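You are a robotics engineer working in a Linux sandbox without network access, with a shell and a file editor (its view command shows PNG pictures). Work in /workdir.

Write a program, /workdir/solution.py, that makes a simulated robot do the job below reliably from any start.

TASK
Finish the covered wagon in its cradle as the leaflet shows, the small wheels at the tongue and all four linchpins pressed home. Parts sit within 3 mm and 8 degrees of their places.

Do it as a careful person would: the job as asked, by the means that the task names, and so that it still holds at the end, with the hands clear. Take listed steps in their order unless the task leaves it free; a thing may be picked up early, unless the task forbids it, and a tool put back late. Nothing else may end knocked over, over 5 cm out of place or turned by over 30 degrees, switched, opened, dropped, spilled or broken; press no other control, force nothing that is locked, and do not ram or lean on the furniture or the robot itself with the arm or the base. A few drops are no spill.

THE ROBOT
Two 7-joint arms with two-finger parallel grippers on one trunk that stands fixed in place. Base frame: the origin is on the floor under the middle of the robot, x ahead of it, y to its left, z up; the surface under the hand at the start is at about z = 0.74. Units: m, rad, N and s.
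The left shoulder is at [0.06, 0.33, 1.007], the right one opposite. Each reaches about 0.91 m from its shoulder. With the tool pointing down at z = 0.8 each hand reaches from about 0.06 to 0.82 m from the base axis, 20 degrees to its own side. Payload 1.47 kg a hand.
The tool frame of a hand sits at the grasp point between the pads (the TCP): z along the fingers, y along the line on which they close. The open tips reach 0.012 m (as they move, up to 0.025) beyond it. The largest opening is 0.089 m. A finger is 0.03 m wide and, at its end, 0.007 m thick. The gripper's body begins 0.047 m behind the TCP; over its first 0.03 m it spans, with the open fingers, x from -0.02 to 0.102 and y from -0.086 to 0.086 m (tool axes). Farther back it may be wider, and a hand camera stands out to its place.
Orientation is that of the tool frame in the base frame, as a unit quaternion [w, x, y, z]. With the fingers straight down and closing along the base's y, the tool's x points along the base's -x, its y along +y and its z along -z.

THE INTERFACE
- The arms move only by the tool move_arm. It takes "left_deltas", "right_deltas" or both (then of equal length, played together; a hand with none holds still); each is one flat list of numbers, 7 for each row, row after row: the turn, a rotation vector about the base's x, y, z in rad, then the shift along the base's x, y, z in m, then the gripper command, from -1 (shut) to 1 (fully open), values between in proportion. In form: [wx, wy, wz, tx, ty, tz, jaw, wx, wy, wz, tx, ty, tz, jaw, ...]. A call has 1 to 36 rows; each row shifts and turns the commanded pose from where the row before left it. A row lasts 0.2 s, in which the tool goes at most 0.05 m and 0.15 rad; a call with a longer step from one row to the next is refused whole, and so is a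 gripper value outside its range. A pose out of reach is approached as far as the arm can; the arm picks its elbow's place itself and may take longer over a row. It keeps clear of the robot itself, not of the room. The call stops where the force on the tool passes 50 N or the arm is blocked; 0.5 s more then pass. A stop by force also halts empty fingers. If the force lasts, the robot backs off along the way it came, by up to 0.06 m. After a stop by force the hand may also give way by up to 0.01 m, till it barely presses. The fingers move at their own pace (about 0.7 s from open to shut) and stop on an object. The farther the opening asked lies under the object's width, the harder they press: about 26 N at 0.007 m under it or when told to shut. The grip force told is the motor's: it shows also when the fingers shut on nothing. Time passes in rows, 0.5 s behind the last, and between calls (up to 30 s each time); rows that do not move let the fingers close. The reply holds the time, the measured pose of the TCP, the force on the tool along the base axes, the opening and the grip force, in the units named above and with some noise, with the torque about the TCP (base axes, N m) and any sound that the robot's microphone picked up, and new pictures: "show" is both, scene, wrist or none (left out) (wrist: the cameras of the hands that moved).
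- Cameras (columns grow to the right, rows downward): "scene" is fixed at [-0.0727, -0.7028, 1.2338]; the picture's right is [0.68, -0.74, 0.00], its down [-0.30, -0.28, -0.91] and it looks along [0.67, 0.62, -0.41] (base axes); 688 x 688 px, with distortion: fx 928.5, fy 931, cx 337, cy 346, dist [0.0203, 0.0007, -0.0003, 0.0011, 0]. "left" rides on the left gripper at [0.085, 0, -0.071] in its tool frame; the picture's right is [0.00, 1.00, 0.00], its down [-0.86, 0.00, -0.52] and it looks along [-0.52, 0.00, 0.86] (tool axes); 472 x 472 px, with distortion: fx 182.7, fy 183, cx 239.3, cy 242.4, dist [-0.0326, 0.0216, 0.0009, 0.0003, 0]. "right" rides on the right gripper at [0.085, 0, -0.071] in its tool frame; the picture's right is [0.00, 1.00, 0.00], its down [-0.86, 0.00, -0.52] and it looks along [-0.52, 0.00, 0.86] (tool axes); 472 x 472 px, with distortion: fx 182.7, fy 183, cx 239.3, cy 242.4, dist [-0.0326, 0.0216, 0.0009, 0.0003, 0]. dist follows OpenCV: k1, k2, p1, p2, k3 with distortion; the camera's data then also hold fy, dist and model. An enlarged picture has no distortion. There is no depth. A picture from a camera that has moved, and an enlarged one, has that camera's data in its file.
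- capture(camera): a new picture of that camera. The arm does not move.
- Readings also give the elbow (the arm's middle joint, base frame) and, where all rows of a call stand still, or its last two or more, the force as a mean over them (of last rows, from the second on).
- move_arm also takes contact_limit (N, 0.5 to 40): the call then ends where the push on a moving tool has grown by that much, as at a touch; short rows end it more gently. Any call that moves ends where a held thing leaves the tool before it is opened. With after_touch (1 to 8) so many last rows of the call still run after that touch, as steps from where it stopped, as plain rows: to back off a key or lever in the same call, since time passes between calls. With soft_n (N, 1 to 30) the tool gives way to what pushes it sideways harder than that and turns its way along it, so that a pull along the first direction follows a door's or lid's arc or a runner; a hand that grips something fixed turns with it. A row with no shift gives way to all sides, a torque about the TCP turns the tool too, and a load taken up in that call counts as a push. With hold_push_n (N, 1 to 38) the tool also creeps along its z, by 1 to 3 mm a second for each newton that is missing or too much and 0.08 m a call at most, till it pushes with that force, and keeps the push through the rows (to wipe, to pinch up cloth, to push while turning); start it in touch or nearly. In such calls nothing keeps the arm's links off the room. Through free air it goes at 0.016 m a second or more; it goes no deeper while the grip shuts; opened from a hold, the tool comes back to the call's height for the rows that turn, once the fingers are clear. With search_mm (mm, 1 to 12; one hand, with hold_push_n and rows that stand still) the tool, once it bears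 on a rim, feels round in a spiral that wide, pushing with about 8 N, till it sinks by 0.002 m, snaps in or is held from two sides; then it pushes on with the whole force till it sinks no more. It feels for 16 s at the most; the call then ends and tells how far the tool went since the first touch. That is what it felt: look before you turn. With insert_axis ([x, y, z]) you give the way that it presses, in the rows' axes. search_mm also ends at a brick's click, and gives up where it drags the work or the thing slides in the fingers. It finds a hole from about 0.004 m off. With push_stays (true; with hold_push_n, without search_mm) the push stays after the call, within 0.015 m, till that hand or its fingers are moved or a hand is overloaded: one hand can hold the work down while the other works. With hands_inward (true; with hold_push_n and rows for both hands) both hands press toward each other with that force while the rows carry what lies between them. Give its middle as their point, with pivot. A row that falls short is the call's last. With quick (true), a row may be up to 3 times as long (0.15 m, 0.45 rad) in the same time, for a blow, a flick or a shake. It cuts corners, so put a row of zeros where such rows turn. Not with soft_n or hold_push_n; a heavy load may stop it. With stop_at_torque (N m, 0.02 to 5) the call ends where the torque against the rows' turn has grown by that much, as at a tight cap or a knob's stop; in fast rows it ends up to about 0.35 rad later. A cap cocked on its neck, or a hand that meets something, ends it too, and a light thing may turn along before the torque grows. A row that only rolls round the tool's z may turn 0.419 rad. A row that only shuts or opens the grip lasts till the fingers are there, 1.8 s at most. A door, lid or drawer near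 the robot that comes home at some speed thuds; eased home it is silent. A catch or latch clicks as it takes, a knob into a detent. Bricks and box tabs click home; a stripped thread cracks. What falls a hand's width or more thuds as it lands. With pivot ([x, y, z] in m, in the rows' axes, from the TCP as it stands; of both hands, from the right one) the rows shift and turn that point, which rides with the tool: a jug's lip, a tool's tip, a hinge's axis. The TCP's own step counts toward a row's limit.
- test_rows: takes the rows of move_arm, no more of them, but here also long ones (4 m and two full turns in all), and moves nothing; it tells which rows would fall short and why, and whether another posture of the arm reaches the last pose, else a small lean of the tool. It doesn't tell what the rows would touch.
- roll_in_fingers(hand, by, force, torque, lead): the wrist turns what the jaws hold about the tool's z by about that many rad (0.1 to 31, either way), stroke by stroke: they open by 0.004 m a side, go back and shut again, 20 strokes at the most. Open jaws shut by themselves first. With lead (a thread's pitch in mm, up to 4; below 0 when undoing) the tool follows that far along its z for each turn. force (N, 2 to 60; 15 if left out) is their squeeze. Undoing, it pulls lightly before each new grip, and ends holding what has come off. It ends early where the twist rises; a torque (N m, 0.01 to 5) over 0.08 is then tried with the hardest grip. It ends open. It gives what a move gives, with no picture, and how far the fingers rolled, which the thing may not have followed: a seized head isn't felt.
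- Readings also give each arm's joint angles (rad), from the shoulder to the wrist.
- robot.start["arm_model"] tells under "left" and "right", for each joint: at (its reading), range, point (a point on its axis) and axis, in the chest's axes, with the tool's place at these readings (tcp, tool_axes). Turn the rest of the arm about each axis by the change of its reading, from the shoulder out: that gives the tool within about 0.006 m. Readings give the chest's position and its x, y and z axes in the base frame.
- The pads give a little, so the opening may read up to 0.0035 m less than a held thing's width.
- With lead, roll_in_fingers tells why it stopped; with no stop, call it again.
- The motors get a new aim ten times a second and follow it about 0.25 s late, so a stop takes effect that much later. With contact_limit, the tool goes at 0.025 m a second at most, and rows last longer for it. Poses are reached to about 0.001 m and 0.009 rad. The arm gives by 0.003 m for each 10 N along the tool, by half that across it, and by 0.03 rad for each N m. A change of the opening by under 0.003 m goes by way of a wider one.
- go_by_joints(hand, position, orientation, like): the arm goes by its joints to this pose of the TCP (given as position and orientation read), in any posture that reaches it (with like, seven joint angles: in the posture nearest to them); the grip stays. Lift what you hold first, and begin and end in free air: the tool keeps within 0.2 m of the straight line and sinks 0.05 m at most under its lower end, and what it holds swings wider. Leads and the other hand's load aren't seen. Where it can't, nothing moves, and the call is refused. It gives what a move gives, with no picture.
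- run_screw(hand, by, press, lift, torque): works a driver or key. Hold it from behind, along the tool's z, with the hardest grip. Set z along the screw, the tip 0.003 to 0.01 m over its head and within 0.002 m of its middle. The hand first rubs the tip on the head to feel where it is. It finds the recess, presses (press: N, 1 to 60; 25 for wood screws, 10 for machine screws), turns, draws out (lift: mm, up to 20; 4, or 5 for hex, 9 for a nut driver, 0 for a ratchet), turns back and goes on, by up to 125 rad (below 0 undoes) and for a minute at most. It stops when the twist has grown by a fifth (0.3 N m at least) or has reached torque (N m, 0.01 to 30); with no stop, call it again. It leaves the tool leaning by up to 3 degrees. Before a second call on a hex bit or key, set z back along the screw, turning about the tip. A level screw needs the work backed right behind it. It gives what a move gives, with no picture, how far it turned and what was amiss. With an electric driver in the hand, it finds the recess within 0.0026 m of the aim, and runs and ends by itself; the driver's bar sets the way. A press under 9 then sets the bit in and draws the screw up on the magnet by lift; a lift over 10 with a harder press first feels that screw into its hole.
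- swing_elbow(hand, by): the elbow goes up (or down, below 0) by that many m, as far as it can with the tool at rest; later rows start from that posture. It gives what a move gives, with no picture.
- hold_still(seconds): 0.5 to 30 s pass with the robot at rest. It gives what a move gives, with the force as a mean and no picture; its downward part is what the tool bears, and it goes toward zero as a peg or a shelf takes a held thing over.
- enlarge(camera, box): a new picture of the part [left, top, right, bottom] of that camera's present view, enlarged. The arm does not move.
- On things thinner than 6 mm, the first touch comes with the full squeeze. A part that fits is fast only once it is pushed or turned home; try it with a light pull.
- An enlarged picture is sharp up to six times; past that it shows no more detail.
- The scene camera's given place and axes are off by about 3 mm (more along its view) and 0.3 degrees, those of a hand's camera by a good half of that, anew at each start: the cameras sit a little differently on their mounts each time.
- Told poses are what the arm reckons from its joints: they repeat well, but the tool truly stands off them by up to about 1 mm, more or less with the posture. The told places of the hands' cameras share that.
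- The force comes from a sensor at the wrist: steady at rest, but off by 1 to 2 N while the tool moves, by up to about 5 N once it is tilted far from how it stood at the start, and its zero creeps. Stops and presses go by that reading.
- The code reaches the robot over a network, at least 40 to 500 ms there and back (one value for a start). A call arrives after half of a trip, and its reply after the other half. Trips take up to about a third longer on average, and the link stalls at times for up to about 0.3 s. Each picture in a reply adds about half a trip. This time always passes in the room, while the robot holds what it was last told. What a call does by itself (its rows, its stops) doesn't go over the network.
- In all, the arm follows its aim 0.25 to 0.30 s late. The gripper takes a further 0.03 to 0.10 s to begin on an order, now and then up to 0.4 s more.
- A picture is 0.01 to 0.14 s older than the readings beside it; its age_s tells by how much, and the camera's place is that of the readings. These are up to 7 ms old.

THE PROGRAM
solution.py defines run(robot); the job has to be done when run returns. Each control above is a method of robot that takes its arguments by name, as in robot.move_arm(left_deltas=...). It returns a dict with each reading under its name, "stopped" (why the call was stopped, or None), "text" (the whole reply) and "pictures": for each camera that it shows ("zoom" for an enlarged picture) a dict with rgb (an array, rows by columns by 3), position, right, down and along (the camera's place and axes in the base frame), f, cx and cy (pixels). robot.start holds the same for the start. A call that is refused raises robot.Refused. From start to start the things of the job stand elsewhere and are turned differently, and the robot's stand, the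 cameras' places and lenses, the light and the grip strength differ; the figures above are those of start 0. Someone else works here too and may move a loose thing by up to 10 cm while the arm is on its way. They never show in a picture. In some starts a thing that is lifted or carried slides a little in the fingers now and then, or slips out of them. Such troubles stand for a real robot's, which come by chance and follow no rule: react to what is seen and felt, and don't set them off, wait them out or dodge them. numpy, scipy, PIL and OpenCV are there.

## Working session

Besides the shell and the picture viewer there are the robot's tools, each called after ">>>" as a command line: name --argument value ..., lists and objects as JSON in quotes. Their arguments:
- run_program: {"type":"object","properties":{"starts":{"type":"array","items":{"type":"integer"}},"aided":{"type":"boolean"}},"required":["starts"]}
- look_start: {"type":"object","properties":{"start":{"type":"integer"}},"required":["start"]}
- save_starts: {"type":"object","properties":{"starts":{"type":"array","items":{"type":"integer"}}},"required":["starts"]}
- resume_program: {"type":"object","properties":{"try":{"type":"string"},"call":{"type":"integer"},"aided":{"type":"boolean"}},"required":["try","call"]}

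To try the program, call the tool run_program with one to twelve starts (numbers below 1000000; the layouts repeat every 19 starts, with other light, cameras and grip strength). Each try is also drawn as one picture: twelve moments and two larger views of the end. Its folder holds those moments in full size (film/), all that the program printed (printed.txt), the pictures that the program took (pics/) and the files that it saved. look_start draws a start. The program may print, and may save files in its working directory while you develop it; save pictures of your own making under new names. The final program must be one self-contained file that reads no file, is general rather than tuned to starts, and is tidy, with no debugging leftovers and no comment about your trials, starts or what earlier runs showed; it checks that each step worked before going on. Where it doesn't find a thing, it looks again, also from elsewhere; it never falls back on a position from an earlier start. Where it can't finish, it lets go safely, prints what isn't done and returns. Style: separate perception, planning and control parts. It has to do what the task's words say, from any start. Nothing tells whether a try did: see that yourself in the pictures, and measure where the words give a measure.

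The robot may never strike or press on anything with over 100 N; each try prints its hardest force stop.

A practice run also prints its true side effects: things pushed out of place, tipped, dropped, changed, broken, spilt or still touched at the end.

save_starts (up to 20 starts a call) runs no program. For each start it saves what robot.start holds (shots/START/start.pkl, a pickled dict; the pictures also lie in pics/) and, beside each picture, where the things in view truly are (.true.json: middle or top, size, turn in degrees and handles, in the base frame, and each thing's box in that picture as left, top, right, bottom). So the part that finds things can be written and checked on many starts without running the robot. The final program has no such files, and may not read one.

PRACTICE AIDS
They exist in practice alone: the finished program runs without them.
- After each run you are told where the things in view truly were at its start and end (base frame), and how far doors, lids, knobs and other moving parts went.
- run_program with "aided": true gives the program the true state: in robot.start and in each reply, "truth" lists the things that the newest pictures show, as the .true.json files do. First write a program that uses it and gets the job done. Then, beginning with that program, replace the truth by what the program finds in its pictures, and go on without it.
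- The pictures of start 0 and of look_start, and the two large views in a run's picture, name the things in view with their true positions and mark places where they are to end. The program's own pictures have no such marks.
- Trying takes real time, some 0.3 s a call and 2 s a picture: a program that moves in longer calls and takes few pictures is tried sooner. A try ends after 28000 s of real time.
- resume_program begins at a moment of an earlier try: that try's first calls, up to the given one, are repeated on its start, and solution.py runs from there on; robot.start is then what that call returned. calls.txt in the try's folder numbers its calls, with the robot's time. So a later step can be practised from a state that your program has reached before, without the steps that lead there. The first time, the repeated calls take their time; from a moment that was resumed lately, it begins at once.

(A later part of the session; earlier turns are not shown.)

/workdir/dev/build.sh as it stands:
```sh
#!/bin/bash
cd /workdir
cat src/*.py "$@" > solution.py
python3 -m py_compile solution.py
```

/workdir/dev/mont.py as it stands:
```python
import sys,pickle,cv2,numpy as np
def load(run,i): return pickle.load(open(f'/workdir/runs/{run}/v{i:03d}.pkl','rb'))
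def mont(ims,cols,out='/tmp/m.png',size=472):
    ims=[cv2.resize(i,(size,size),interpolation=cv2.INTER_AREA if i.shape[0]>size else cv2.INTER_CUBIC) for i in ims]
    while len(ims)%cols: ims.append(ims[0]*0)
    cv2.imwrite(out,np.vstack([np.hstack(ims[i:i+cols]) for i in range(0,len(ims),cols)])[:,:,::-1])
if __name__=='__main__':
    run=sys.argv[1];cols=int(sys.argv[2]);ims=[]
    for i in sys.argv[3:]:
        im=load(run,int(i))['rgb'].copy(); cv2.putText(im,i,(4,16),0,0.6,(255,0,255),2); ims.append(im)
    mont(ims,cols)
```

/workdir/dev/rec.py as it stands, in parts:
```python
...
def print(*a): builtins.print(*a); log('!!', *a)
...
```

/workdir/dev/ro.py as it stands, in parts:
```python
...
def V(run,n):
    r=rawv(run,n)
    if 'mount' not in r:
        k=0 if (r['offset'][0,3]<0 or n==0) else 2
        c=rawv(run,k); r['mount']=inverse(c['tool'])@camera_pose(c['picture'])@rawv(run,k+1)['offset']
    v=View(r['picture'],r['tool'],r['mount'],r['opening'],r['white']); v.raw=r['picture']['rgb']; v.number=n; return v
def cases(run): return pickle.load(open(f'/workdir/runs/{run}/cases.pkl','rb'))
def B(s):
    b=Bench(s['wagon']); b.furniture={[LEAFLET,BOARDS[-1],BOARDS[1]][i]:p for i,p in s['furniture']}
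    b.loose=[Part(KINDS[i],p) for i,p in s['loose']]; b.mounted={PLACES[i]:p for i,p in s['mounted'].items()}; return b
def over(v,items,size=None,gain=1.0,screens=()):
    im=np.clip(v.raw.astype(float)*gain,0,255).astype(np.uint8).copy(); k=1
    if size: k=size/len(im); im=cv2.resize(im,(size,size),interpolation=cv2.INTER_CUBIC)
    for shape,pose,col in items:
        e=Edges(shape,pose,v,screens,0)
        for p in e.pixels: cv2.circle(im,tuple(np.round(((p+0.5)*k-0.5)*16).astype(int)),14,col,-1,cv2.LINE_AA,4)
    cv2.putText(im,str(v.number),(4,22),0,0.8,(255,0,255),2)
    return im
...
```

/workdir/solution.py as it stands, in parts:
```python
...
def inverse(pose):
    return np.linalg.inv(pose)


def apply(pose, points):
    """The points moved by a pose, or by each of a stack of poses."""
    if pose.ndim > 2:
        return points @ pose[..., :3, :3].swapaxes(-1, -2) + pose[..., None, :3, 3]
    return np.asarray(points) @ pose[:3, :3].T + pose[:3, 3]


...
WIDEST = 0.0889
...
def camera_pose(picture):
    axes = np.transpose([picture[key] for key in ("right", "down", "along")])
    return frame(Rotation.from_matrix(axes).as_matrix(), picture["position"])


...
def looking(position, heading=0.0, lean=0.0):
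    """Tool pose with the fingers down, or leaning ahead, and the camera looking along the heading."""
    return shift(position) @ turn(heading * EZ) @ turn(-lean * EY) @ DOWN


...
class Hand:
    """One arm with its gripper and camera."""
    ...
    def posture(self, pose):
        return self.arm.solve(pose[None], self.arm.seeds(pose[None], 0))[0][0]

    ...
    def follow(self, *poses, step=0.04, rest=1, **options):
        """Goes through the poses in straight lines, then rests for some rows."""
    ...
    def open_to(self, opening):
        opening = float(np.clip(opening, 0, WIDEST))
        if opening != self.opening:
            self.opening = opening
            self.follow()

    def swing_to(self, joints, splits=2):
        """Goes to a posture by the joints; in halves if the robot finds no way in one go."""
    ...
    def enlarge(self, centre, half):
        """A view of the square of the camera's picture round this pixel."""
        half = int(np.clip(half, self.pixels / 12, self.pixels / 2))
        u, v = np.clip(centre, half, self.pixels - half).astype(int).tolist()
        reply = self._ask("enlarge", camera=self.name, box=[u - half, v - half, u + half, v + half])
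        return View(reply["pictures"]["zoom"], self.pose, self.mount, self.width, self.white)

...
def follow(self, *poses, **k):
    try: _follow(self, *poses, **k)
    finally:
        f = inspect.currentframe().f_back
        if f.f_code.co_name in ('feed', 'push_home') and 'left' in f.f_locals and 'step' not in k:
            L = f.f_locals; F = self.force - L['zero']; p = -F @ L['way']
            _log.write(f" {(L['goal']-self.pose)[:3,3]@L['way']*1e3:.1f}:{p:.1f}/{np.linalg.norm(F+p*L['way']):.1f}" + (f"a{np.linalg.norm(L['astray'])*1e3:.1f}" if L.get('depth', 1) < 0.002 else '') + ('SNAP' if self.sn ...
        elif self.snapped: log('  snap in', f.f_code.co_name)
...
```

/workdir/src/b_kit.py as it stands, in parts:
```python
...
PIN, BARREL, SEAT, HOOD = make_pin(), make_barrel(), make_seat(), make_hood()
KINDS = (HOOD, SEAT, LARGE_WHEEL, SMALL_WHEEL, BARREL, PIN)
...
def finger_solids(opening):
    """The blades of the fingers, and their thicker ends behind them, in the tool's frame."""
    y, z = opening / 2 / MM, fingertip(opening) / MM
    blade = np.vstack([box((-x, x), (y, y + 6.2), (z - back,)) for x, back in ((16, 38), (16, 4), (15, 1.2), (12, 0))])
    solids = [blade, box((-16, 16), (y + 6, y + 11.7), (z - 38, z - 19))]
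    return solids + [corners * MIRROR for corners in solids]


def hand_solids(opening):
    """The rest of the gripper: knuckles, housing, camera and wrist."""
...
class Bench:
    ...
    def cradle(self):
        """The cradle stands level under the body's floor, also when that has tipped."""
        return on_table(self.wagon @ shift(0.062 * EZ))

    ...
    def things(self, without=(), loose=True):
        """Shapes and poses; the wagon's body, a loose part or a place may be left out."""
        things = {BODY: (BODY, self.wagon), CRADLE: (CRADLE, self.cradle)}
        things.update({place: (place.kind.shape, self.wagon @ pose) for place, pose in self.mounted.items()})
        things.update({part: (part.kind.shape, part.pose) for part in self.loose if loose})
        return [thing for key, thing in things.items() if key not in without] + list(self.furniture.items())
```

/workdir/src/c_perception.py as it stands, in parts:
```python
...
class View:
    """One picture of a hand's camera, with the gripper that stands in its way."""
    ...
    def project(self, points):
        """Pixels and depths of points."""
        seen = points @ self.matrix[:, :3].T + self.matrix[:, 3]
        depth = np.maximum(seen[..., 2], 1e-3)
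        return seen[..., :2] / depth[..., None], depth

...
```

View /workdir/runs/020_start104/film.png

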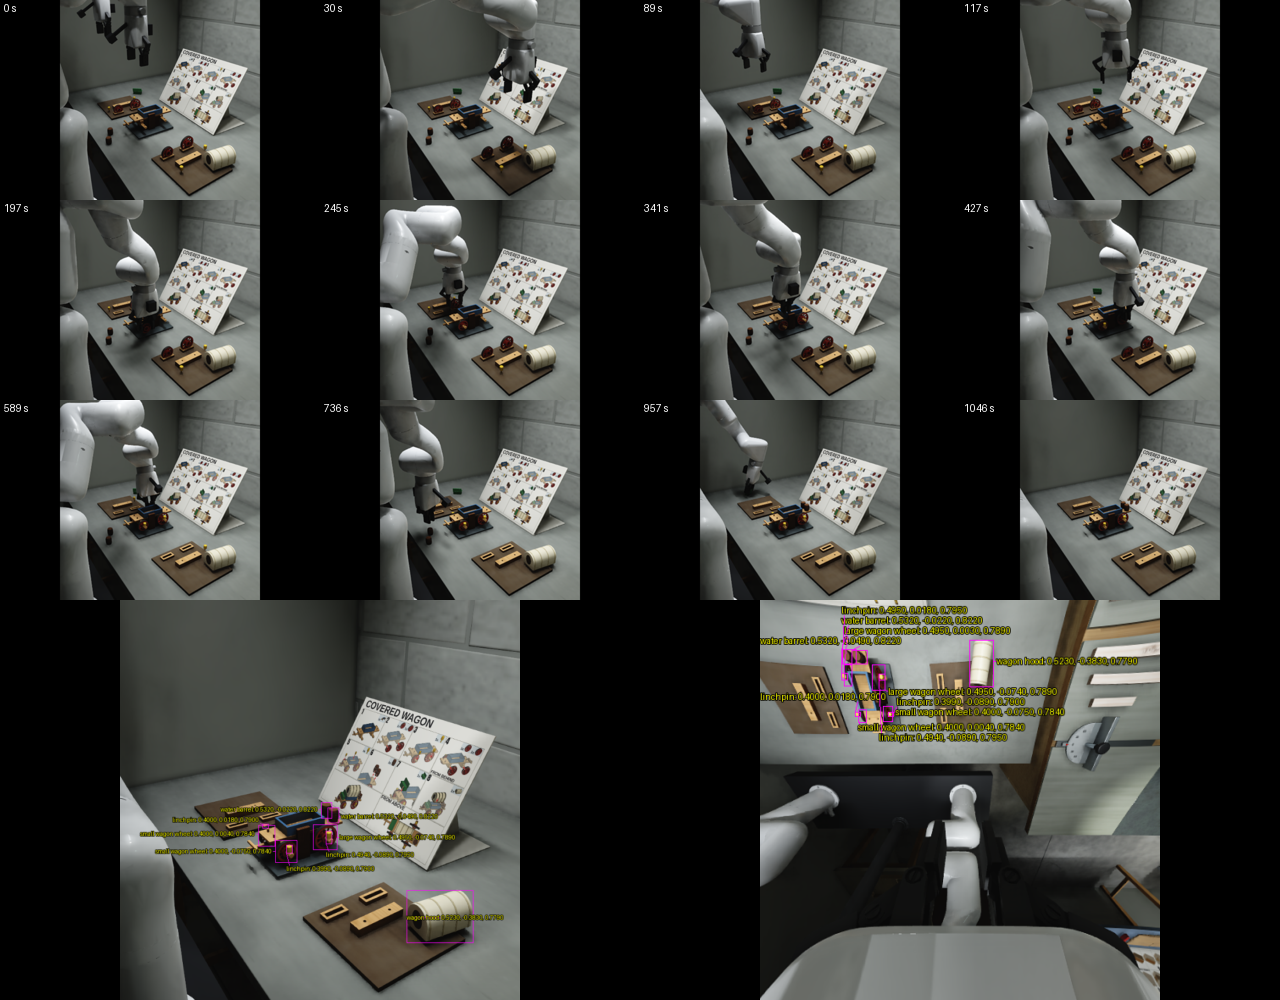

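```bash
cd /workdir/dev; export OMP_NUM_THREADS=1 OPENBLAS_NUM_THREADS=1; grep -n "^hood" -B3 -A36 ../runs/020_start102/log.txt | cut -c1-150 | head -46; cat > t_v.py <<'E'
from ro import *
ims=[]
for run,n in [('020_start104',114),('020_start104',116),('020_start104',118)]:
    cs=[c for c in cases(run) if c['f']=='held'];i=[c['views'][0] for c in cs].index(n);c=cs[i];kind=KINDS[c['kind']]
    v=V(run,n)
    ims+=[over(v,[(kind.shape,c['out'],(0,255,255)),(kind.shape,v.gripper[1]@c['held'],(255,0,0))],520,2.2)]
run='020_start102'
cs=[c for c in cases(run) if c['f']=='held' and c['kind']==0]
for c in cs[:2]+cs[7:8]:
    v=V(run,c['views'][0]);ims+=[over(v,[(HOOD.shape,c['out'],(0,160,255))],520,1)]
mont(ims,3,size=520)
E
python3 t_v.py
```

```text
132- 10.1:0.0/0.2a0.1 8.9:-0.1/0.1a0.3 7.9:-0.1/0.2a0.3 5.8:0.1/0.0a0.3 5.0:-0.0/0.1 4.0:-0.1/0.1 2.9:-0.0/0.1 0.8:0.1/0.2 0.3:0.7/0.2 0.3:2.2/0.4 -0.
133-  body [128] s0.58 L708 [0.2 2.2 0.2][-0.1 -0.1  0.4] #654
134-  mounted seat 128 s0.54 p0.97 L388 [-0.3 -0.0 -0.3][ 0.0  1.8 -0.1]
135:hood [call 654, 2474s] right c1.5 short0 lean15 cant0 cam-123 held [1.3 0.0 8.1] at [-179.8 -145.5   30.0]
136-  again [129, 130] m0.66 [0.6 0.0 0.0][-0.0 -0.0 -0.1] low0.0 tw0
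137-  held 131 s0.34 L876 [-0.5  0.0  1.3][0.0 0.8 0.2]
138-  body [132] s0.58 L208 [-2.0  3.2 -0.8][0.0 0.7 0.5] #672
139-  held 133 s0.35 L874 [-0.4  0.0  1.1][0.1 0.5 0.3]
140-  body [132, 134] s0.44 L482 [-3.1  3.4 -2.2][ 0.5 -0.9  0.2] #675
141- 10.8:0.2/0.2a0.4 10.0:0.6/0.3a0.2 9.8:2.8/1.0a0.5 9.7:3.9/1.0a0.3 9.8:2.3/0.5a0.4 9.8:3.5/0.2a0.5 False lean15 cant-0 cam0 off [-0.6  0.2  9.8]
142-  held 135 s0.38 L874 [-0.6  0.0  1.4][0.1 0.9 0.2]
143-  body [136] s0.53 L208 [-2.7  3.5 -2.5][ 0.7 -0.5  0.2] #686
144- 10.9:-0.1/0.2a0.2 9.8:0.1/0.2a0.0 9.6:1.8/0.4a0.2 9.5:4.1/0.3a0.3 False lean15 cant-1 cam0 off [ 0.0 -0.0  9.5]
145-  held 137 s0.38 L876 [-0.7  0.0  1.4][0.1 0.9 0.3]
146-  body [138] s0.55 L291 [-2.8  3.5 -3.2][ 1.4 -1.2  0.2] #695
147- 11.4:-0.1/0.2a0.7 10.8:0.3/0.1a1.0 10.9:0.2/0.2a0.8 11.5:0.1/0.4a0.8 10.5:1.7/0.3a0.5 10.6:3.1/1.5a0.9 10.6:3.5/1.5a0.7 10.5:4.1/0.5a0.7 False le
148-  held 139 s0.38 L876 [-0.7  0.0  1.4][0.0 0.8 0.2]
149-  body [140] s0.51 L304 [-2.4  2.9 -4.6][-0.5 -2.7  0.5] #708
150- 12.6:1.9/0.4a0.7 12.7:3.4/0.9a0.5 12.4:3.8/0.9a0.5 12.3:3.6/0.7a0.5 False lean17 cant1 cam1 off [-0.2  0.5 12.3]
151-  held 141 s0.38 L878 [-0.6  0.0  1.3][0.2 0.8 0.3]
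152-  body [142] s0.52 L290 [-2.4  2.9 -5.3][-0.0 -2.9  0.5] #717
153- 13.3:2.1/1.6a0.4 13.1:3.1/1.3a0.5 13.3:2.8/1.0a0.8 13.2:2.8/0.2a0.8 False lean17 cant0 cam1 off [-0.3  0.5 13.2]
154-  held 143 s0.38 L873 [-0.6  0.0  1.3][0.1 0.6 0.2]
155-  body [144] s0.51 L217 [-2.2  3.2 -5.4][ 0.2 -2.9  0.7] #726
156- 13.3:1.8/0.8a0.1 13.1:3.0/1.2a0.2 13.1:2.9/1.1a0.2 13.0:2.9/1.2a0.2 13.5:1.4/0.1a0.2 13.3:2.9/0.9a0.8 13.4:2.6/0.3a0.9 False lean17 cant-0 cam1 o
157-  held 145 s0.40 L871 [-0.5  0.0  1.2][-0.2  0.2  0.2]
158-  body [146] s0.57 L230 [-1.9  3.3 -5.5][-0.1 -3.4  0.2] #738
159- 14.1:0.3/0.9a0.7 13.3:1.6/0.8a0.5 12.4:2.2/0.1a0.9 11.9:2.5/0.7a1.2 10.8:2.5/1.1a1.3 10.8:2.4/0.8a1.7 9.2:2.5/0.7a1.6 8.5:2.7/0.6a2.4 False lean1
160-  held 147 s0.47 L697 [ 0.6 -0.0  0.2][ 0.6 -5.6  0.3]
161-  body [148] s0.63 L282 [-1.5  3.6 -4.8][ 0.6 -2.5  0.2] #751
162- 11.1:0.2/0.1a0.6 10.1:0.3/0.2a0.5 8.6:0.1/0.0a0.2 7.1:0.2/0.1a0.1 6.7:0.2/0.1a0.1 5.3:0.2/0.3 3.8:0.4/0.1 3.3:2.5/0.8 3.4:3.3/0.9 3.4:3.8/1.4 3.5
163-!! hood: the hood does not go on
164-  body [149, 150, 151, 152] s0.46 L5517 [-1.1  2.3 -2.3][-0.1  0.1  0.2] #788
165-  mounted left front wheel 149 s0.41 p0.66 L784 [ 0.1 -2.8 -0.3][-0.4  0.1 -0.2]
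166-  mounted left rear wheel 149 s0.41 p0.71 L978 [ 0.0 -2.0 -0.8][-0.3  0.4 -0.2]
167-  mounted left front linchpin 149 s0.44 p0.89 L136 [-0.0 -0.0 -0.4][-0.3 -0.4  0.1]
168-  mounted left rear linchpin 149 s0.41 p0.79 L127 [ 0.1 -0.3  1.3][ 1.2 -0.2  0.0]
169-  mounted right front wheel 149 s0.40 p0.66 L786 [-0.3  2.5 -0.3][ 0.6  0.2 -0.2]
170-  mounted right rear wheel 149 s0.49 p0.73 L979 [ 0.2  1.5 -1.0][ 0.8  0.2 -0.4]
171-  mounted right front linchpin 149 s0.45 p0.94 L124 [-0.1 -0.1 -1.1][ 0.5 -0.5 -0.0]
--
174-  mounted right barrel 149 s0.38 p0.77 L949 [ 0.1 -0.3 -0.2][ 0.5  0.1 -0.2]
175-  mounted seat 149 s0.37 p0.87 L1428 [-0.3  0.0 -0.1][0.5 0.5 0.3]
176-PARTS 153 168 ho[-175 -149   28]t102
177:hood [call 820, 3178s] right c11.7 short0 PERCH lean38 cant-12 cam47 held [-0.0 -0.0 11.8] at [-175.2 -148.7   28.3]
178-  again [169, 170] m0.59 [-3.0  3.1 -0.9][-56.6 -84.5   1.3] low-2.6 tw102
```

View /tmp/m.png

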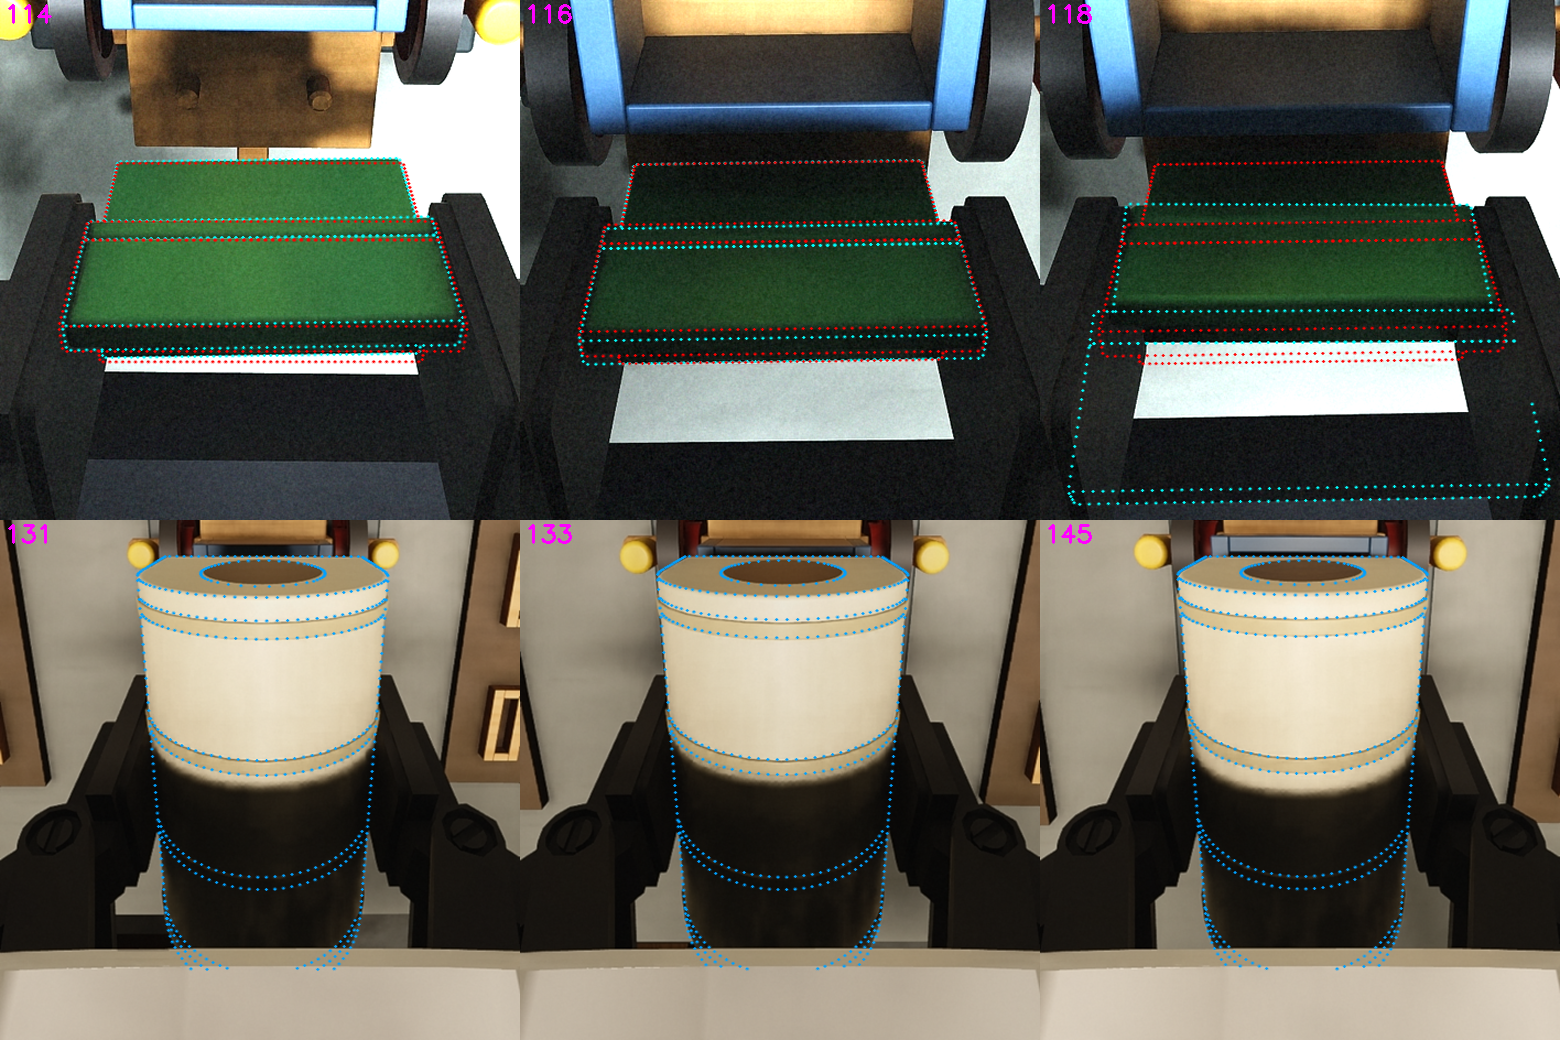

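```bash
cd /workdir/runs; sq(){ sed -e 's/\( [-0-9.]*:[-0-9.]*\/[0-9.]*\(a[0-9.]*\)\?\)*\( [-0-9.]*:[-0-9.]*\/[0-9.]*\(a[0-9.]*\)\?\)\( [-0-9.]*:[-0-9.]*\/[0-9.]*\(a[0-9.]*\)\?\) \(True\|False\)/ ..\3\5 \7/' | cut -c1-140; }; grep -B8 -A3 "STOP 544" 020_start105/log.txt | sq;  grep -A12 "^PARTS" 020_start105/log.txt | grep -A12 "right barrel \[" | sq | head -14; echo; for r in 012* 013* 014_start22 014_start26 015* 016* 017* 018* 019* 020*; do awk -v r=$r '/\[call/{w=($0~/wheel \[/); if(f)print buf; buf=r" "$0; f=0; next} w&&/held|False|True|!!/{buf=buf"\n"$0} w&&/False/{f=1}' $r/log.txt; done | sq
```

```text
  body [116] s0.58 L378 [-1.6  0.3  0.4][0.1 0.3 0.1] #513
  held 117 s0.56 L234 [ 0.0  0.1 -0.0][0.1 0.0 0.1]
  body [116, 118] s0.60 L638 [-1.6  0.3  0.5][0.1 0.3 0.1] #516
 .. 1.3:-0.2/0.1 0.1:0.9/0.5 True lean7 cant0 cam-15 off [-0.3  0.6  0.1]
  body [119] s0.60 L561 [-1.5  0.2  0.7][-0.1  0.2  0.3] #534
  mounted left barrel 119 s0.48 p0.80 L224 [-0.4  0.2  0.4][-0.3  0.2 -0.2]
right barrel [call 534, 2095s] left c0.6 short0 lean7 cant0 cam14 held [-0.5  0.0 19.9] at [-7.7 97.9 14.0]
  again [120, 121] m0.62 [-0.3 -0.4  0.0][ 0.0 -0.0  0.2] low0.0 tw0
  STOP 544 move_arm stopped in row 20 (left hand): the force on the tool changed by as much as was asked; the commanded pose now lies on the
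!! right barrel: the left arm was stopped: stopped in row 20 (left hand): the force on the tool changed by as much as was asked; the command
  body [122, 123, 124, 125] s0.48 L6067 [-1.1  0.4  1.0][ 0.1 -0.2  0.3] #558
  mounted left front wheel 122 s0.45 p0.62 L863 [ 0.4 -1.2 -0.4][0.1 0.3 0.2]
right barrel [call 592, 2278s] right c0.8 short0 lean-7 cant0 cam165 held [ 0.5  0.0 15.9] at [-8.0 97.9 14.0]
  again [142, 143] m0.61 [-0.1 -0.5  0.0][ 0.0  0.0 -0.1] low0.0 tw0
  held 144 s0.34 L237 [-0.8  0.0 -0.7][ 0.1 -0.3 -0.0]
  body [145] s0.44 L798 [-0.0  1.1  0.3][-0.3 -0.5  0.0] #608
  held 146 s0.31 L201 [-0.7  0.0 -0.8][ 0.2 -0.0  0.0]
  body [145, 147] s0.37 L1455 [-0.1  1.3  0.1][-0.1 -0.4 -0.1] #611
 .. 0.5:0.2/0.4 0.2:1.5/0.5 True lean-7 cant-0 cam-90 off [-0.0  0.1  0.2]
  body [148] s0.42 L749 [-0.0  0.8  0.8][-0.1 -0.4  0.1] #626
  mounted right barrel 148 s0.36 p0.54 L176 [ 0.2 -0.1  0.1][-0.6 -0.1 -0.1]
seat [call 626, 2395s] left c2.6 short0 lean-23 cant19 cam26 held [ 0.3  0.0 13.5] at [-104.4  331.8   25.3]
  again [149, 150] m0.76 [-1.3  0.1 -0.0][0.1 1.1 0.3] low0.0 tw1
  held 151 s0.26 L395 [0.1 0.1 0.4][-0.8  1.7 -0.0]

013_start31 left front wheel [call 42, 112s] right c0.7 short14 lean0 cant0 cam90 held [ 4.0  0.0 16.7] at [-68.9 175.3  30.3]
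  held 22 s0.39 L505 [ 0.3 -0.1 -0.8][-0.1 -0.3 -0.1]
  held 24 s0.29 L444 [ 0.0  0.0 -0.0][ 0.0 -0.1 -0.0]
 .. 17.3:2.1/0.8a0.6 17.2:4.3/1.1a0.5 False lean1 cant-0 cam90 off [ -0.3 -17.2   0.3]
 .. 17.1:1.8/1.3a0.5 17.0:3.8/1.1a0.5 False lean1 cant-0 cam90 off [  0.0 -17.0   0.3]
 .. 16.9:1.9/0.2a0.5 16.8:3.1/0.8a0.4 False lean1 cant-0 cam90 off [  0.2 -16.8   0.2]
 .. 16.9:0.8/0.4a0.6 16.8:3.5/0.2a0.7 False lean1 cant-0 cam90 off [ -0.1 -16.8  -0.3]
 .. 16.9:0.9/0.6a0.6 16.8:3.9/1.5a0.6 False lean1 cant-0 cam90 off [  0.2 -16.8  -0.3]
 .. 16.8:0.8/0.1a0.1 16.7:2.9/0.6a0.7 False lean1 cant-0 cam90 off [  0.6 -16.7  -0.2]
 .. 17.1:0.5/0.5a0.3 16.9:3.2/1.2a0.3 False lean1 cant-0 cam90 off [  0.3 -16.9  -0.1]
 .. 16.8:1.7/0.8a0.2 16.7:3.8/1.2a0.5 False lean1 cant-0 cam90 off [ -0.2 -16.7  -0.2]
 .. 17.0:2.4/0.8a0.5 16.9:3.5/0.8a0.4 False lean1 cant-0 cam90 off [  0.4 -16.9  -0.0]
 .. 16.8:0.7/0.4a0.4 16.8:3.5/0.2a0.3 False lean1 cant-0 cam90 off [  0.4 -16.8  -0.1]
 .. 16.8:2.3/0.8a0.3 16.8:3.1/0.8a0.7 False lean1 cant-0 cam90 off [  0.5 -16.8  -0.6]
!! left front wheel: the small wheel does not go on
015_start27 right front wheel [call 234, 502s] left c1.0 short14 lean0 cant-0 cam90 held [ 7.0  0.0 16.7] at [-68.4 173.4  32.2]
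  held 52 s0.56 L499 [-0.2  0.0 -0.3][-0.0 -0.4 -0.1]
  held 54 s0.45 L442 [ 0.0  0.0 -0.0][-0.0 -0.1  0.0]
 .. 15.7:0.9/1.1a0.3 15.3:3.5/2.2 False lean1 cant-0 cam-90 off [ 0.5 15.3  0.0]
  held 56 s0.46 L438 [ 0.0 -0.0 -0.0][-0.1  0.0  0.0]
 .. 3.0:-0.0/0.3 -0.4:-0.1/0.5 True lean0 cant-0 cam-90 off [ 0.5 -0.4  0.7]
015_start27 right rear wheel [call 296, 635s] left c1.1 short14 lean15 cant0 cam-90 held [ 4.0  0.0 15.1] at [ 21.1 175.1  37.2]
  held 62 s0.45 L544 [ 0.6  0.0 -0.7][ 0.0 -0.0 -0.1]
  held 64 s0.40 L524 [-0.1  0.0 -2.8][0.1 0.8 0.1]
 .. 16.3:1.8/0.6a0.3 16.0:3.3/0.5a0.2 False lean14 cant0 cam-89 off [ 0.6 16.0  0.0]
  held 66 s0.38 L526 [-0.3  0.0 -2.8][0.2 0.0 0.1]
 .. 0.4:0.2/0.1 -0.6:0.0/0.0 True lean14 cant1 cam-90 off [-0.2 -0.6  0.1]
015_start42 left front wheel [call 73, 205s] right c0.1 short14 lean0 cant0 cam90 held [ 4.0  0.0 16.7] at [-63.2 167.8  30.6]
  held 38 s0.51 L504 [ 0.1 -0.0  0.1][-0.0 -0.0 -0.0]
  held 40 s0.37 L445 [-0.1  0.0  0.0][ 0.1 -0.1 -0.1]
 .. 16.3:0.5/0.7a0.8 16.0:2.6/1.6a0.4 False lean0 cant0 cam90 off [ -0.2 -16.0  -0.2]
  held 42 s0.38 L445 [-0.0  0.0  0.0][ 0.1  0.0 -0.0]
 .. 16.7:-0.1/0.5a0.4 16.2:2.7/0.9a0.7 False lean0 cant0 cam90 off [  0.0 -16.2  -0.2]
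  held 44 s0.38 L445 [ 0.0  0.0 -0.0][ 0.0 -0.0  0.0]
 .. 17.3:-0.0/0.3a0.6 16.8:2.7/1.1a0.2 False lean0 cant0 cam90 off [ -0.7 -16.8  -0.1]
  held 46 s0.38 L441 [ 0.0 -0.0 -0.0][ 0.1  0.0 -0.0]
 .. 2.3:-0.2/0.4 -0.3:-0.1/0.2 True lean0 cant0 cam89 off [ 0.4  0.3 -0.5]
015_start42 left rear wheel [call 156, 378s] right c0.1 short14 lean0 cant0 cam90 held [-4.0  0.0 15.1] at [ 26.4 165.5  35.6]
  held 52 s0.48 L609 [ 0.1 -0.0 -0.3][-0.1  0.2 -0.2]
  held 54 s0.45 L609 [-0.1 -0.0  0.0][ 0.0 -0.0  0.2]
 .. 17.5:0.9/0.5a0.6 17.1:2.7/1.2a0.1 False lean-1 cant-0 cam-91 off [ -0.3 -17.1  -0.1]
  held 56 s0.46 L609 [-0.0 -0.0  0.0][-0.0  0.0  0.0]
 .. 19.0:2.5/1.1a0.3 18.5:3.1/1.4a0.5 False lean-2 cant-0 cam-91 off [ -0.0 -18.5  -0.0]
  held 58 s0.46 L609 [-0.0  0.0 -0.0][ 0.0 -0.1 -0.0]
 .. 19.3:1.7/0.3a0.5 18.8:3.1/0.5a0.3 False lean-2 cant-0 cam-91 off [  0.3 -18.8  -0.5]
  held 60 s0.47 L609 [ 0.0  0.0 -0.0][-0.0 -0.0 -0.0]
 .. 3.0:0.3/1.1 -0.4:0.2/0.7 True lean-3 cant-0 cam-90 off [0.0 0.4 0.3]
017_start1 left front wheel [call 43, 111s] left c0.3 short14 lean0 cant-0 cam96 held [ 4.0  0.0 16.7] at [-67.2 147.0  29.8]
  held 23 s0.39 L507 [ 0.3  0.0 -0.5][ 0.0 -0.2 -0.3]
  held 25 s0.30 L460 [-0.1 -0.0 -4.6][0.2 0.0 0.1]
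 .. 7.0:0.2/1.0 5.0:3.3/0.3 False lean1 cant0 cam90 off [-1.1 -5.0  0.3]
  held 27 s0.31 L448 [ 0.0  0.0 -0.0][0.0 0.0 0.0]
 .. 3.5:0.1/0.5 -0.3:-0.1/0.4 True lean1 cant0 cam91 off [-0.5  0.3  0.2]
018_start15 right front wheel [call 246, 463s] right c0.4 short14 lean-8 cant0 cam92 held [-7.0  0.0 14.2] at [ -60.7 -172.5   30.5]
  held 52 s0.58 L531 [-0.1 -0.0 -0.4][ 0.0  0.3 -0.0]
  held 54 s0.65 L531 [-0.0 -0.0 -0.0][-0.0 -0.1  0.0]
 .. 16.6:3.5/0.9a0.9 16.6:3.3/0.2a0.9 False lean-5 cant0 cam90 off [-0.8 16.5  1.4]
  held 56 s0.65 L531 [ 0.0  0.0 -0.0][-0.1  0.0  0.0]
 .. 3.3:0.0/0.3 -0.3:0.1/0.2 True lean-7 cant0 cam91 off [-0.6 -0.4 -0.2]
019_start102 left front wheel [call 43, 179s] right c0.7 short14 lean0 cant-0 cam90 held [ 4.0  0.0 16.7] at [ -65.9 -147.3   28.4]
  held 22 s0.51 L503 [-0.4  0.1 -0.2][-0.0 -0.0 -0.0]
  held 24 s0.35 L450 [-0.0 -0.0 -0.0][ 0.0 -0.1  0.0]
 .. 17.9:3.8/0.9a0.1 17.7:3.1/0.4a0.2 False lean9 cant-0 cam90 off [ -0.1 -17.6  -2.5]
  held 26 s0.40 L442 [ 0.1  0.0 -0.0][ 0.0  0.3 -0.1]
 .. 18.2:3.7/1.0a0.1 18.2:4.6/1.1a0.2 False lean10 cant-0 cam90 off [  0.0 -17.8  -3.9]
  held 28 s0.39 L442 [ 0.1 -0.0 -0.0][0.1 0.2 0.1]
 .. 18.0:3.5/1.0a0.2 18.0:3.5/0.5a0.6 False lean9 cant-1 cam89 off [  0.2 -17.8  -2.6]
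  held 30 s0.37 L442 [-0.0  0.0 -0.0][-0.0 -0.0 -0.0]
 .. 18.2:3.4/1.1a0.1 18.2:2.9/0.5a0.1 False lean11 cant-1 cam90 off [ -0.7 -18.0  -2.9]
  held 32 s0.40 L446 [ 0.0  0.0 -0.0][0.0 0.1 0.0]
 .. 17.9:3.8/1.2a0.4 17.8:2.8/0.7a0.3 False lean9 cant-0 cam89 off [ -0.4 -17.7  -2.3]
  held 34 s0.40 L443 [-0.0  0.0  0.0][-0.0 -0.2 -0.0]
 .. 18.4:3.9/0.9a0.5 18.4:2.9/0.6a0.6 False lean11 cant-0 cam90 off [  0.5 -18.1  -3.3]
  held 36 s0.37 L442 [ 0.1 -0.0 -0.0][-0.0  0.2  0.0]
 .. 18.2:3.3/1.0a0.5 18.2:2.7/0.4a0.5 False lean9 cant-1 cam89 off [ -0.5 -17.9  -2.8]
  held 38 s0.38 L441 [-0.0  0.0  0.0][ 0.0 -0.0 -0.0]
 .. 18.3:2.5/0.5a0.2 18.2:3.9/0.4a0.3 False lean10 cant-1 cam89 off [ -0.2 -17.9  -3.4]
!! left front wheel: the small wheel does not go on
020_start102 right rear wheel [call 332, 1285s] left c3.3 short14 lean22 cant0 cam-90 held [ 4.0  0.0 15.1] at [ 22.2 174.9  36.4]
  held 80 s0.50 L537 [-0.3 -0.0 -5.2][0.0 1.3 0.1]
  held 82 s0.48 L497 [0.0 0.0 0.0][-0.0  0.1 -0.1]
 .. 17.0:2.3/1.1a0.5 16.8:4.0/0.4a0.4 False lean26 cant-15 cam-94 off [ 0.1 16.8 -0.2]
  held 84 s0.47 L500 [0.0 0.0 0.0][ 0.0  0.1 -0.1]
 .. 3.2:-0.0/0.3 -0.4:-0.0/0.3 True lean26 cant-15 cam-96 off [-0.3 -0.4 -0.3]
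```

```bash
cd /workdir/runs/020_start105; grep -n "^54[2-7]\b" calls.txt | cut -c1-260; ls | grep -v "^v[0-9]"; cd /workdir/dev; export OMP_NUM_THREADS=1 OPENBLAS_NUM_THREADS=1; cat > t_v.py <<'E'
from ro import *
run='020_start105'
c=[c for c in cases(run) if c['f']=='again' and c['views'][0]==120][0];b=B(c['bench'])
ims=[]
for n in (120,121,131,132):
    v=V(run,n);ims.append(over(v,[(s,p,(0,255,255)) for s,p in b.things()],600,1.3))
print([(p.kind.name,(p.centre-b.cradle[:3,3])*1e3) for p in b.loose], [(p[:3,3]-b.cradle[:3,3])*1e3 for p in b.furniture.values()])
mont(ims,2,size=600)
E
python3 t_v.py
```

```text
542:542 930.5 s move_arm
543:543 932.0 s move_arm
544:544 936.9 s move_arm
545:545 938.4 s move_arm
546:546 939.8 s move_arm
547:547 941.9 s go_by_joints
calls.txt
cases.pkl
film
film.png
log.txt
pics
printed.txt
solution.py
[('barrel', array([-7.72, 97.94, 14.  ])), ('seat', array([-103.02,  332.55,   25.01])), ('hood', array([-171.85, -133.61,   30.  ]))] [array([174.4 , -18.63,   0.  ]), array([ -17.62, -239.65,    0.  ]), array([  0.29, 240.88,   0.  ])]
```

View /tmp/m.png

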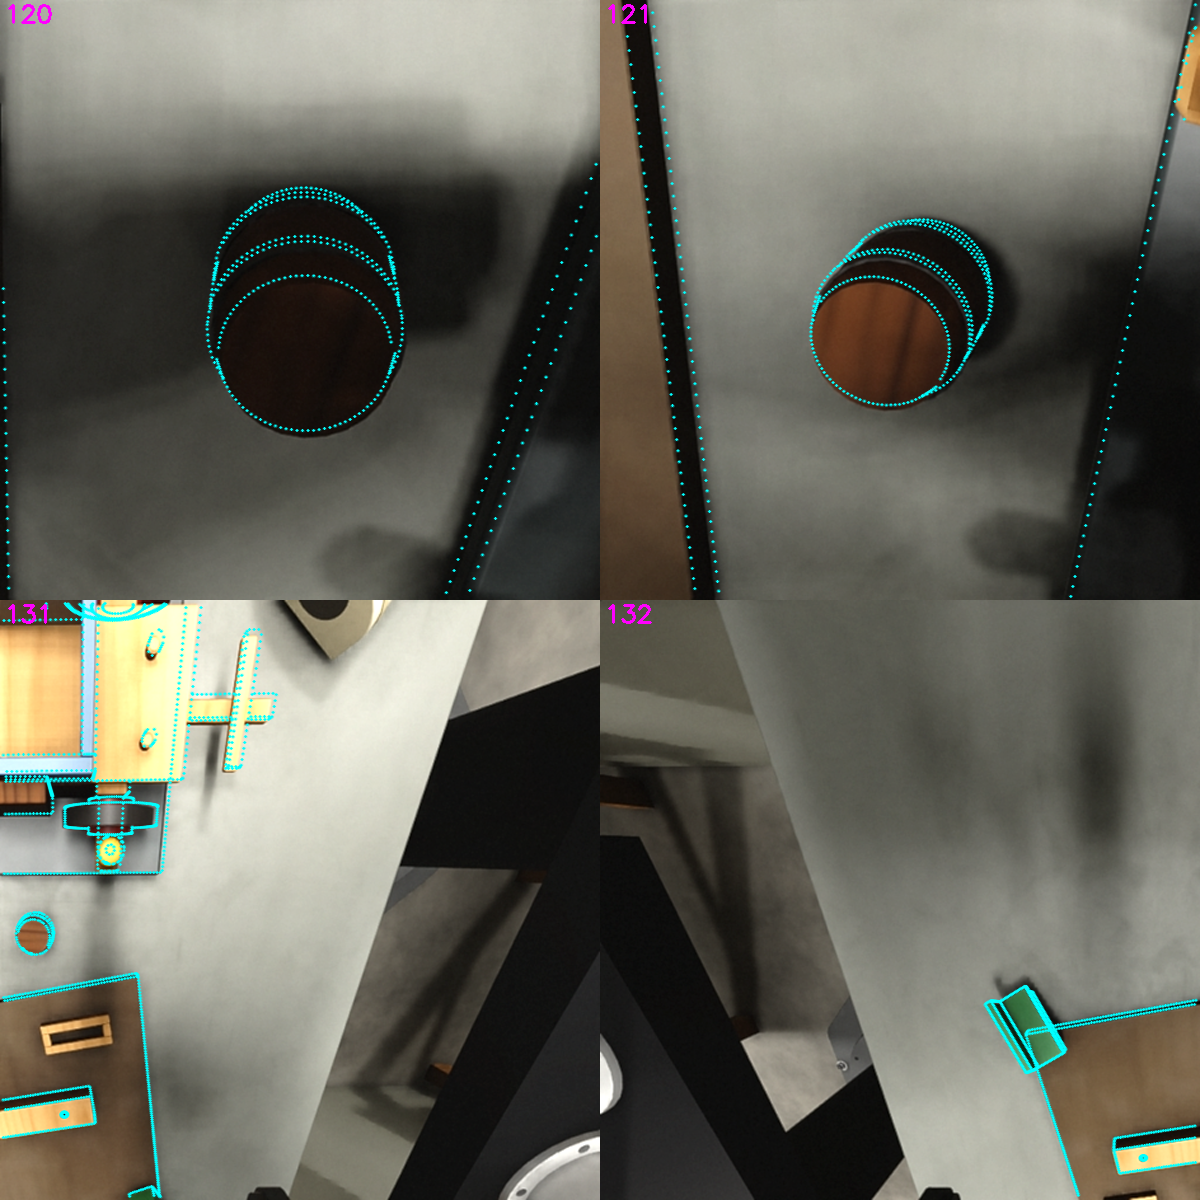

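```bash
cd /workdir/dev; cat g_over.py | head -40; ls ../runs/020_start105/film | head -20; ls ../runs/020_start105/pics | head -5; ls ../runs/*/pics | grep -c scene; ls ../runs/00[2-8]*/pics | grep scene | wc -l
```

```text
from meas import *
import pickle
def tip(w): return 12+np.sqrt(55**2-(w/2-9)**2)-42.04
def grip(w):
    h=w/2;t=tip(w);s=[]
    for k in(-1,1):
        m=[1,k,1]
        s+=[box((-16,16),(h,h+6),(t-38,t))*m,box((-16,16),(h+6,h+12),(t-38,t-17))*m,
            np.vstack([box((-16,16),(h,h+14),(t-36,)),box((-16,16),(h,h+36),(t-56,)),box((-16,16),(h,h+42),(t-68,)),box((-16,16),(12,50),(-98,))])*m]
    s+=[np.vstack([box((-20,20),(-30,30),(-47,)),box((-20,36),(-45,45),(-77,)),lathe([(42,-100),(42,-150)],sides=12)*[1,1.2,1]]),box((64,104),(-20,20),(-104,-56)),box((30,90),(-10,10),(-135,-80)),lathe([(45,-150),(45,-290)],sides=12)]
    return s
ims=[]
for s,h in((0,'left'),(7,'right'),(10,'left'),(3,'left'),(15,'left'),(17,'left')):
    st=pickle.load(open(f'../shots/{s}/start.pkl','rb'));v=V(st['pictures']['scene']);q=st[h+'_orientation']
    T=frame(Rotation.from_quat([*q[1:],q[0]]).as_matrix(),st[h+'_position'])
    im=(255*(v.rgb/255.)**0.6).astype('u1')
    for c in grip(88.9):
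        cv2.polylines(im,[cv2.convexHull((v.proj(apply(T,c))*16).astype('i4'))],True,(255,255,0),1,cv2.LINE_AA,4)
    c=v.proj(apply(T,[[0.02,0,-0.07]]))[0].astype(int);print(s,c)
    ims.append(cv2.getRectSubPix(im,(340,340),(float(c[0]),float(c[1]))))
mont(ims,3,size=500)
00_0s.png
01_39s.png
02_61s.png
03_127s.png
04_215s.png
05_301s.png
06_422s.png
07_521s.png
08_723s.png
09_986s.png
10_1095s.png
11_1225s.png
000_left.json
000_left.png
000_right.json
000_right.png
000_scene.json
122
24
```

```bash
cd /workdir; cp solution.py /tmp/solution_020.py; cat > dev/knuckle.py <<'E'


import pickle
def run(robot):
    hand = Hand(robot, "right")
    cam = robot.start["pictures"]["scene"]
    along = np.array(cam["along"]); heading = np.arctan2(along[1], along[0])
    out = []
    for hd, widths in ((heading, (0, 0.012, 0.023, 0.035, 0.05, 0.066, WIDEST)), (heading + np.pi / 2, (0.012, 0.05))):
        pose = looking((0.36, -0.3, 0.95), hd, 0)
        hand.swing_to(hand.posture(pose)); hand.follow()
        p = apply(inverse(camera_pose(cam)), apply(hand.pose, (0, 0, -0.06)))
        u, v = p[:2] / p[2] * cam["f"] + (cam["cx"], cam["cy"])
        for w in widths:
            hand.open_to(w); hand.follow(rest=3)
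            r = robot.enlarge(camera="scene", box=[int(u - 170), int(v - 170), int(u + 170), int(v + 170)])
            out.append((hand.pose, hand.width, r["pictures"]["zoom"]))
    pickle.dump(out, open("kn.pkl", "wb"))
E
dev/build.sh dev/knuckle.py
```

```text
(no output)
```

>>> run_program --starts '[0]' --aided true

```text
start 0: the program ran to its end; ended at 41 s after 31 calls; force stops 0; side effects: none; picture: runs/021_start0/film.png
truly, at the start (base frame, m): small wagon wheel middle [0.51, 0.147, 0.772], turned 2.0 degrees; large wagon wheel middle [0.6, 0.148, 0.777], turned -180.0 degrees; water barrel middle [0.587, 0.063, 0.754], turned -171.0 degrees; wagon seat middle [0.391, 0.085, 0.758], turned 42.0 degrees; small wagon wheel middle [0.482, -0.21, 0.772], turned -2.0 degrees; large wagon wheel middle [0.572, -0.21, 0.777], turned -180.0 degrees; water barrel middle [0.427, -0.171, 0.754], turned 66.0 degrees; wagon hood middle [0.375, -0.275, 0.77], turned 95.0 degrees; linchpin middle [0.507, 0.186, 0.762], turned -128.0 degrees; linchpin middle [0.557, 0.275, 0.755], turned -12.0 degrees; linchpin middle [0.482, -0.289, 0.762], turned 135.0 degrees; linchpin middle [0.632, -0.363, 0.753], turned 52.0 degrees; wagon body middle [0.539, -0.035, 0.803], turned -90.0 degrees; wagon cradle middle [0.55, -0.035, 0.781], turned -90.0 degrees; hood and wheel board middle [0.53, -0.28, 0.753], turned -90.0 degrees; seat and wheel board middle [0.557, 0.218, 0.753], turned -89.0 degrees
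truly, at the end (base frame, m): small wagon wheel middle [0.51, 0.147, 0.772], turned 2.0 degrees; large wagon wheel middle [0.6, 0.148, 0.777], turned -180.0 degrees; water barrel middle [0.587, 0.063, 0.754], turned -171.0 degrees; wagon seat middle [0.391, 0.085, 0.758], turned 42.0 degrees; small wagon wheel middle [0.482, -0.21, 0.772], turned -2.0 degrees; large wagon wheel middle [0.572, -0.21, 0.777], turned -180.0 degrees; water barrel middle [0.427, -0.171, 0.754], turned 66.0 degrees; wagon hood middle [0.375, -0.275, 0.77], turned 95.0 degrees; linchpin middle [0.507, 0.186, 0.762], turned -128.0 degrees; linchpin middle [0.557, 0.275, 0.755], turned -12.0 degrees; linchpin middle [0.482, -0.289, 0.762], turned 135.0 degrees; linchpin middle [0.632, -0.363, 0.753], turned 52.0 degrees; hood and wheel board middle [0.53, -0.28, 0.753], turned -90.0 degrees; wagon body middle [0.539, -0.035, 0.803], turned -90.0 degrees; wagon cradle middle [0.55, -0.035, 0.781], turned -90.0 degrees; seat and wheel board middle [0.557, 0.218, 0.753], turned -89.0 degrees
```

```bash
cd /workdir/dev; cat > t_kn.py <<'E'
from ro import *
ims=[]
for T,w,pic in pickle.load(open('../runs/021_start0/kn.pkl','rb')):
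    v=View(pic,camera_pose(pic),np.eye(4),0.05,np.ones(3));k=520/v.size
    im=cv2.resize((255*(v.raw/255.)**0.55).astype('u1'),(520,520),interpolation=cv2.INTER_AREA)
    for c in finger_solids(w)+hand_solids(w):
        cv2.polylines(im,[cv2.convexHull((v.project(apply(T,c))[0]*k*16).astype('i4'))],True,(255,255,0),1,cv2.LINE_AA,4)
    cv2.putText(im,f'{w*1e3:.0f}',(4,22),0,0.8,(255,0,255),2);ims.append(im)
mont(ims,3,size=520)
E
python3 t_kn.py
```

```text
(no output)
```

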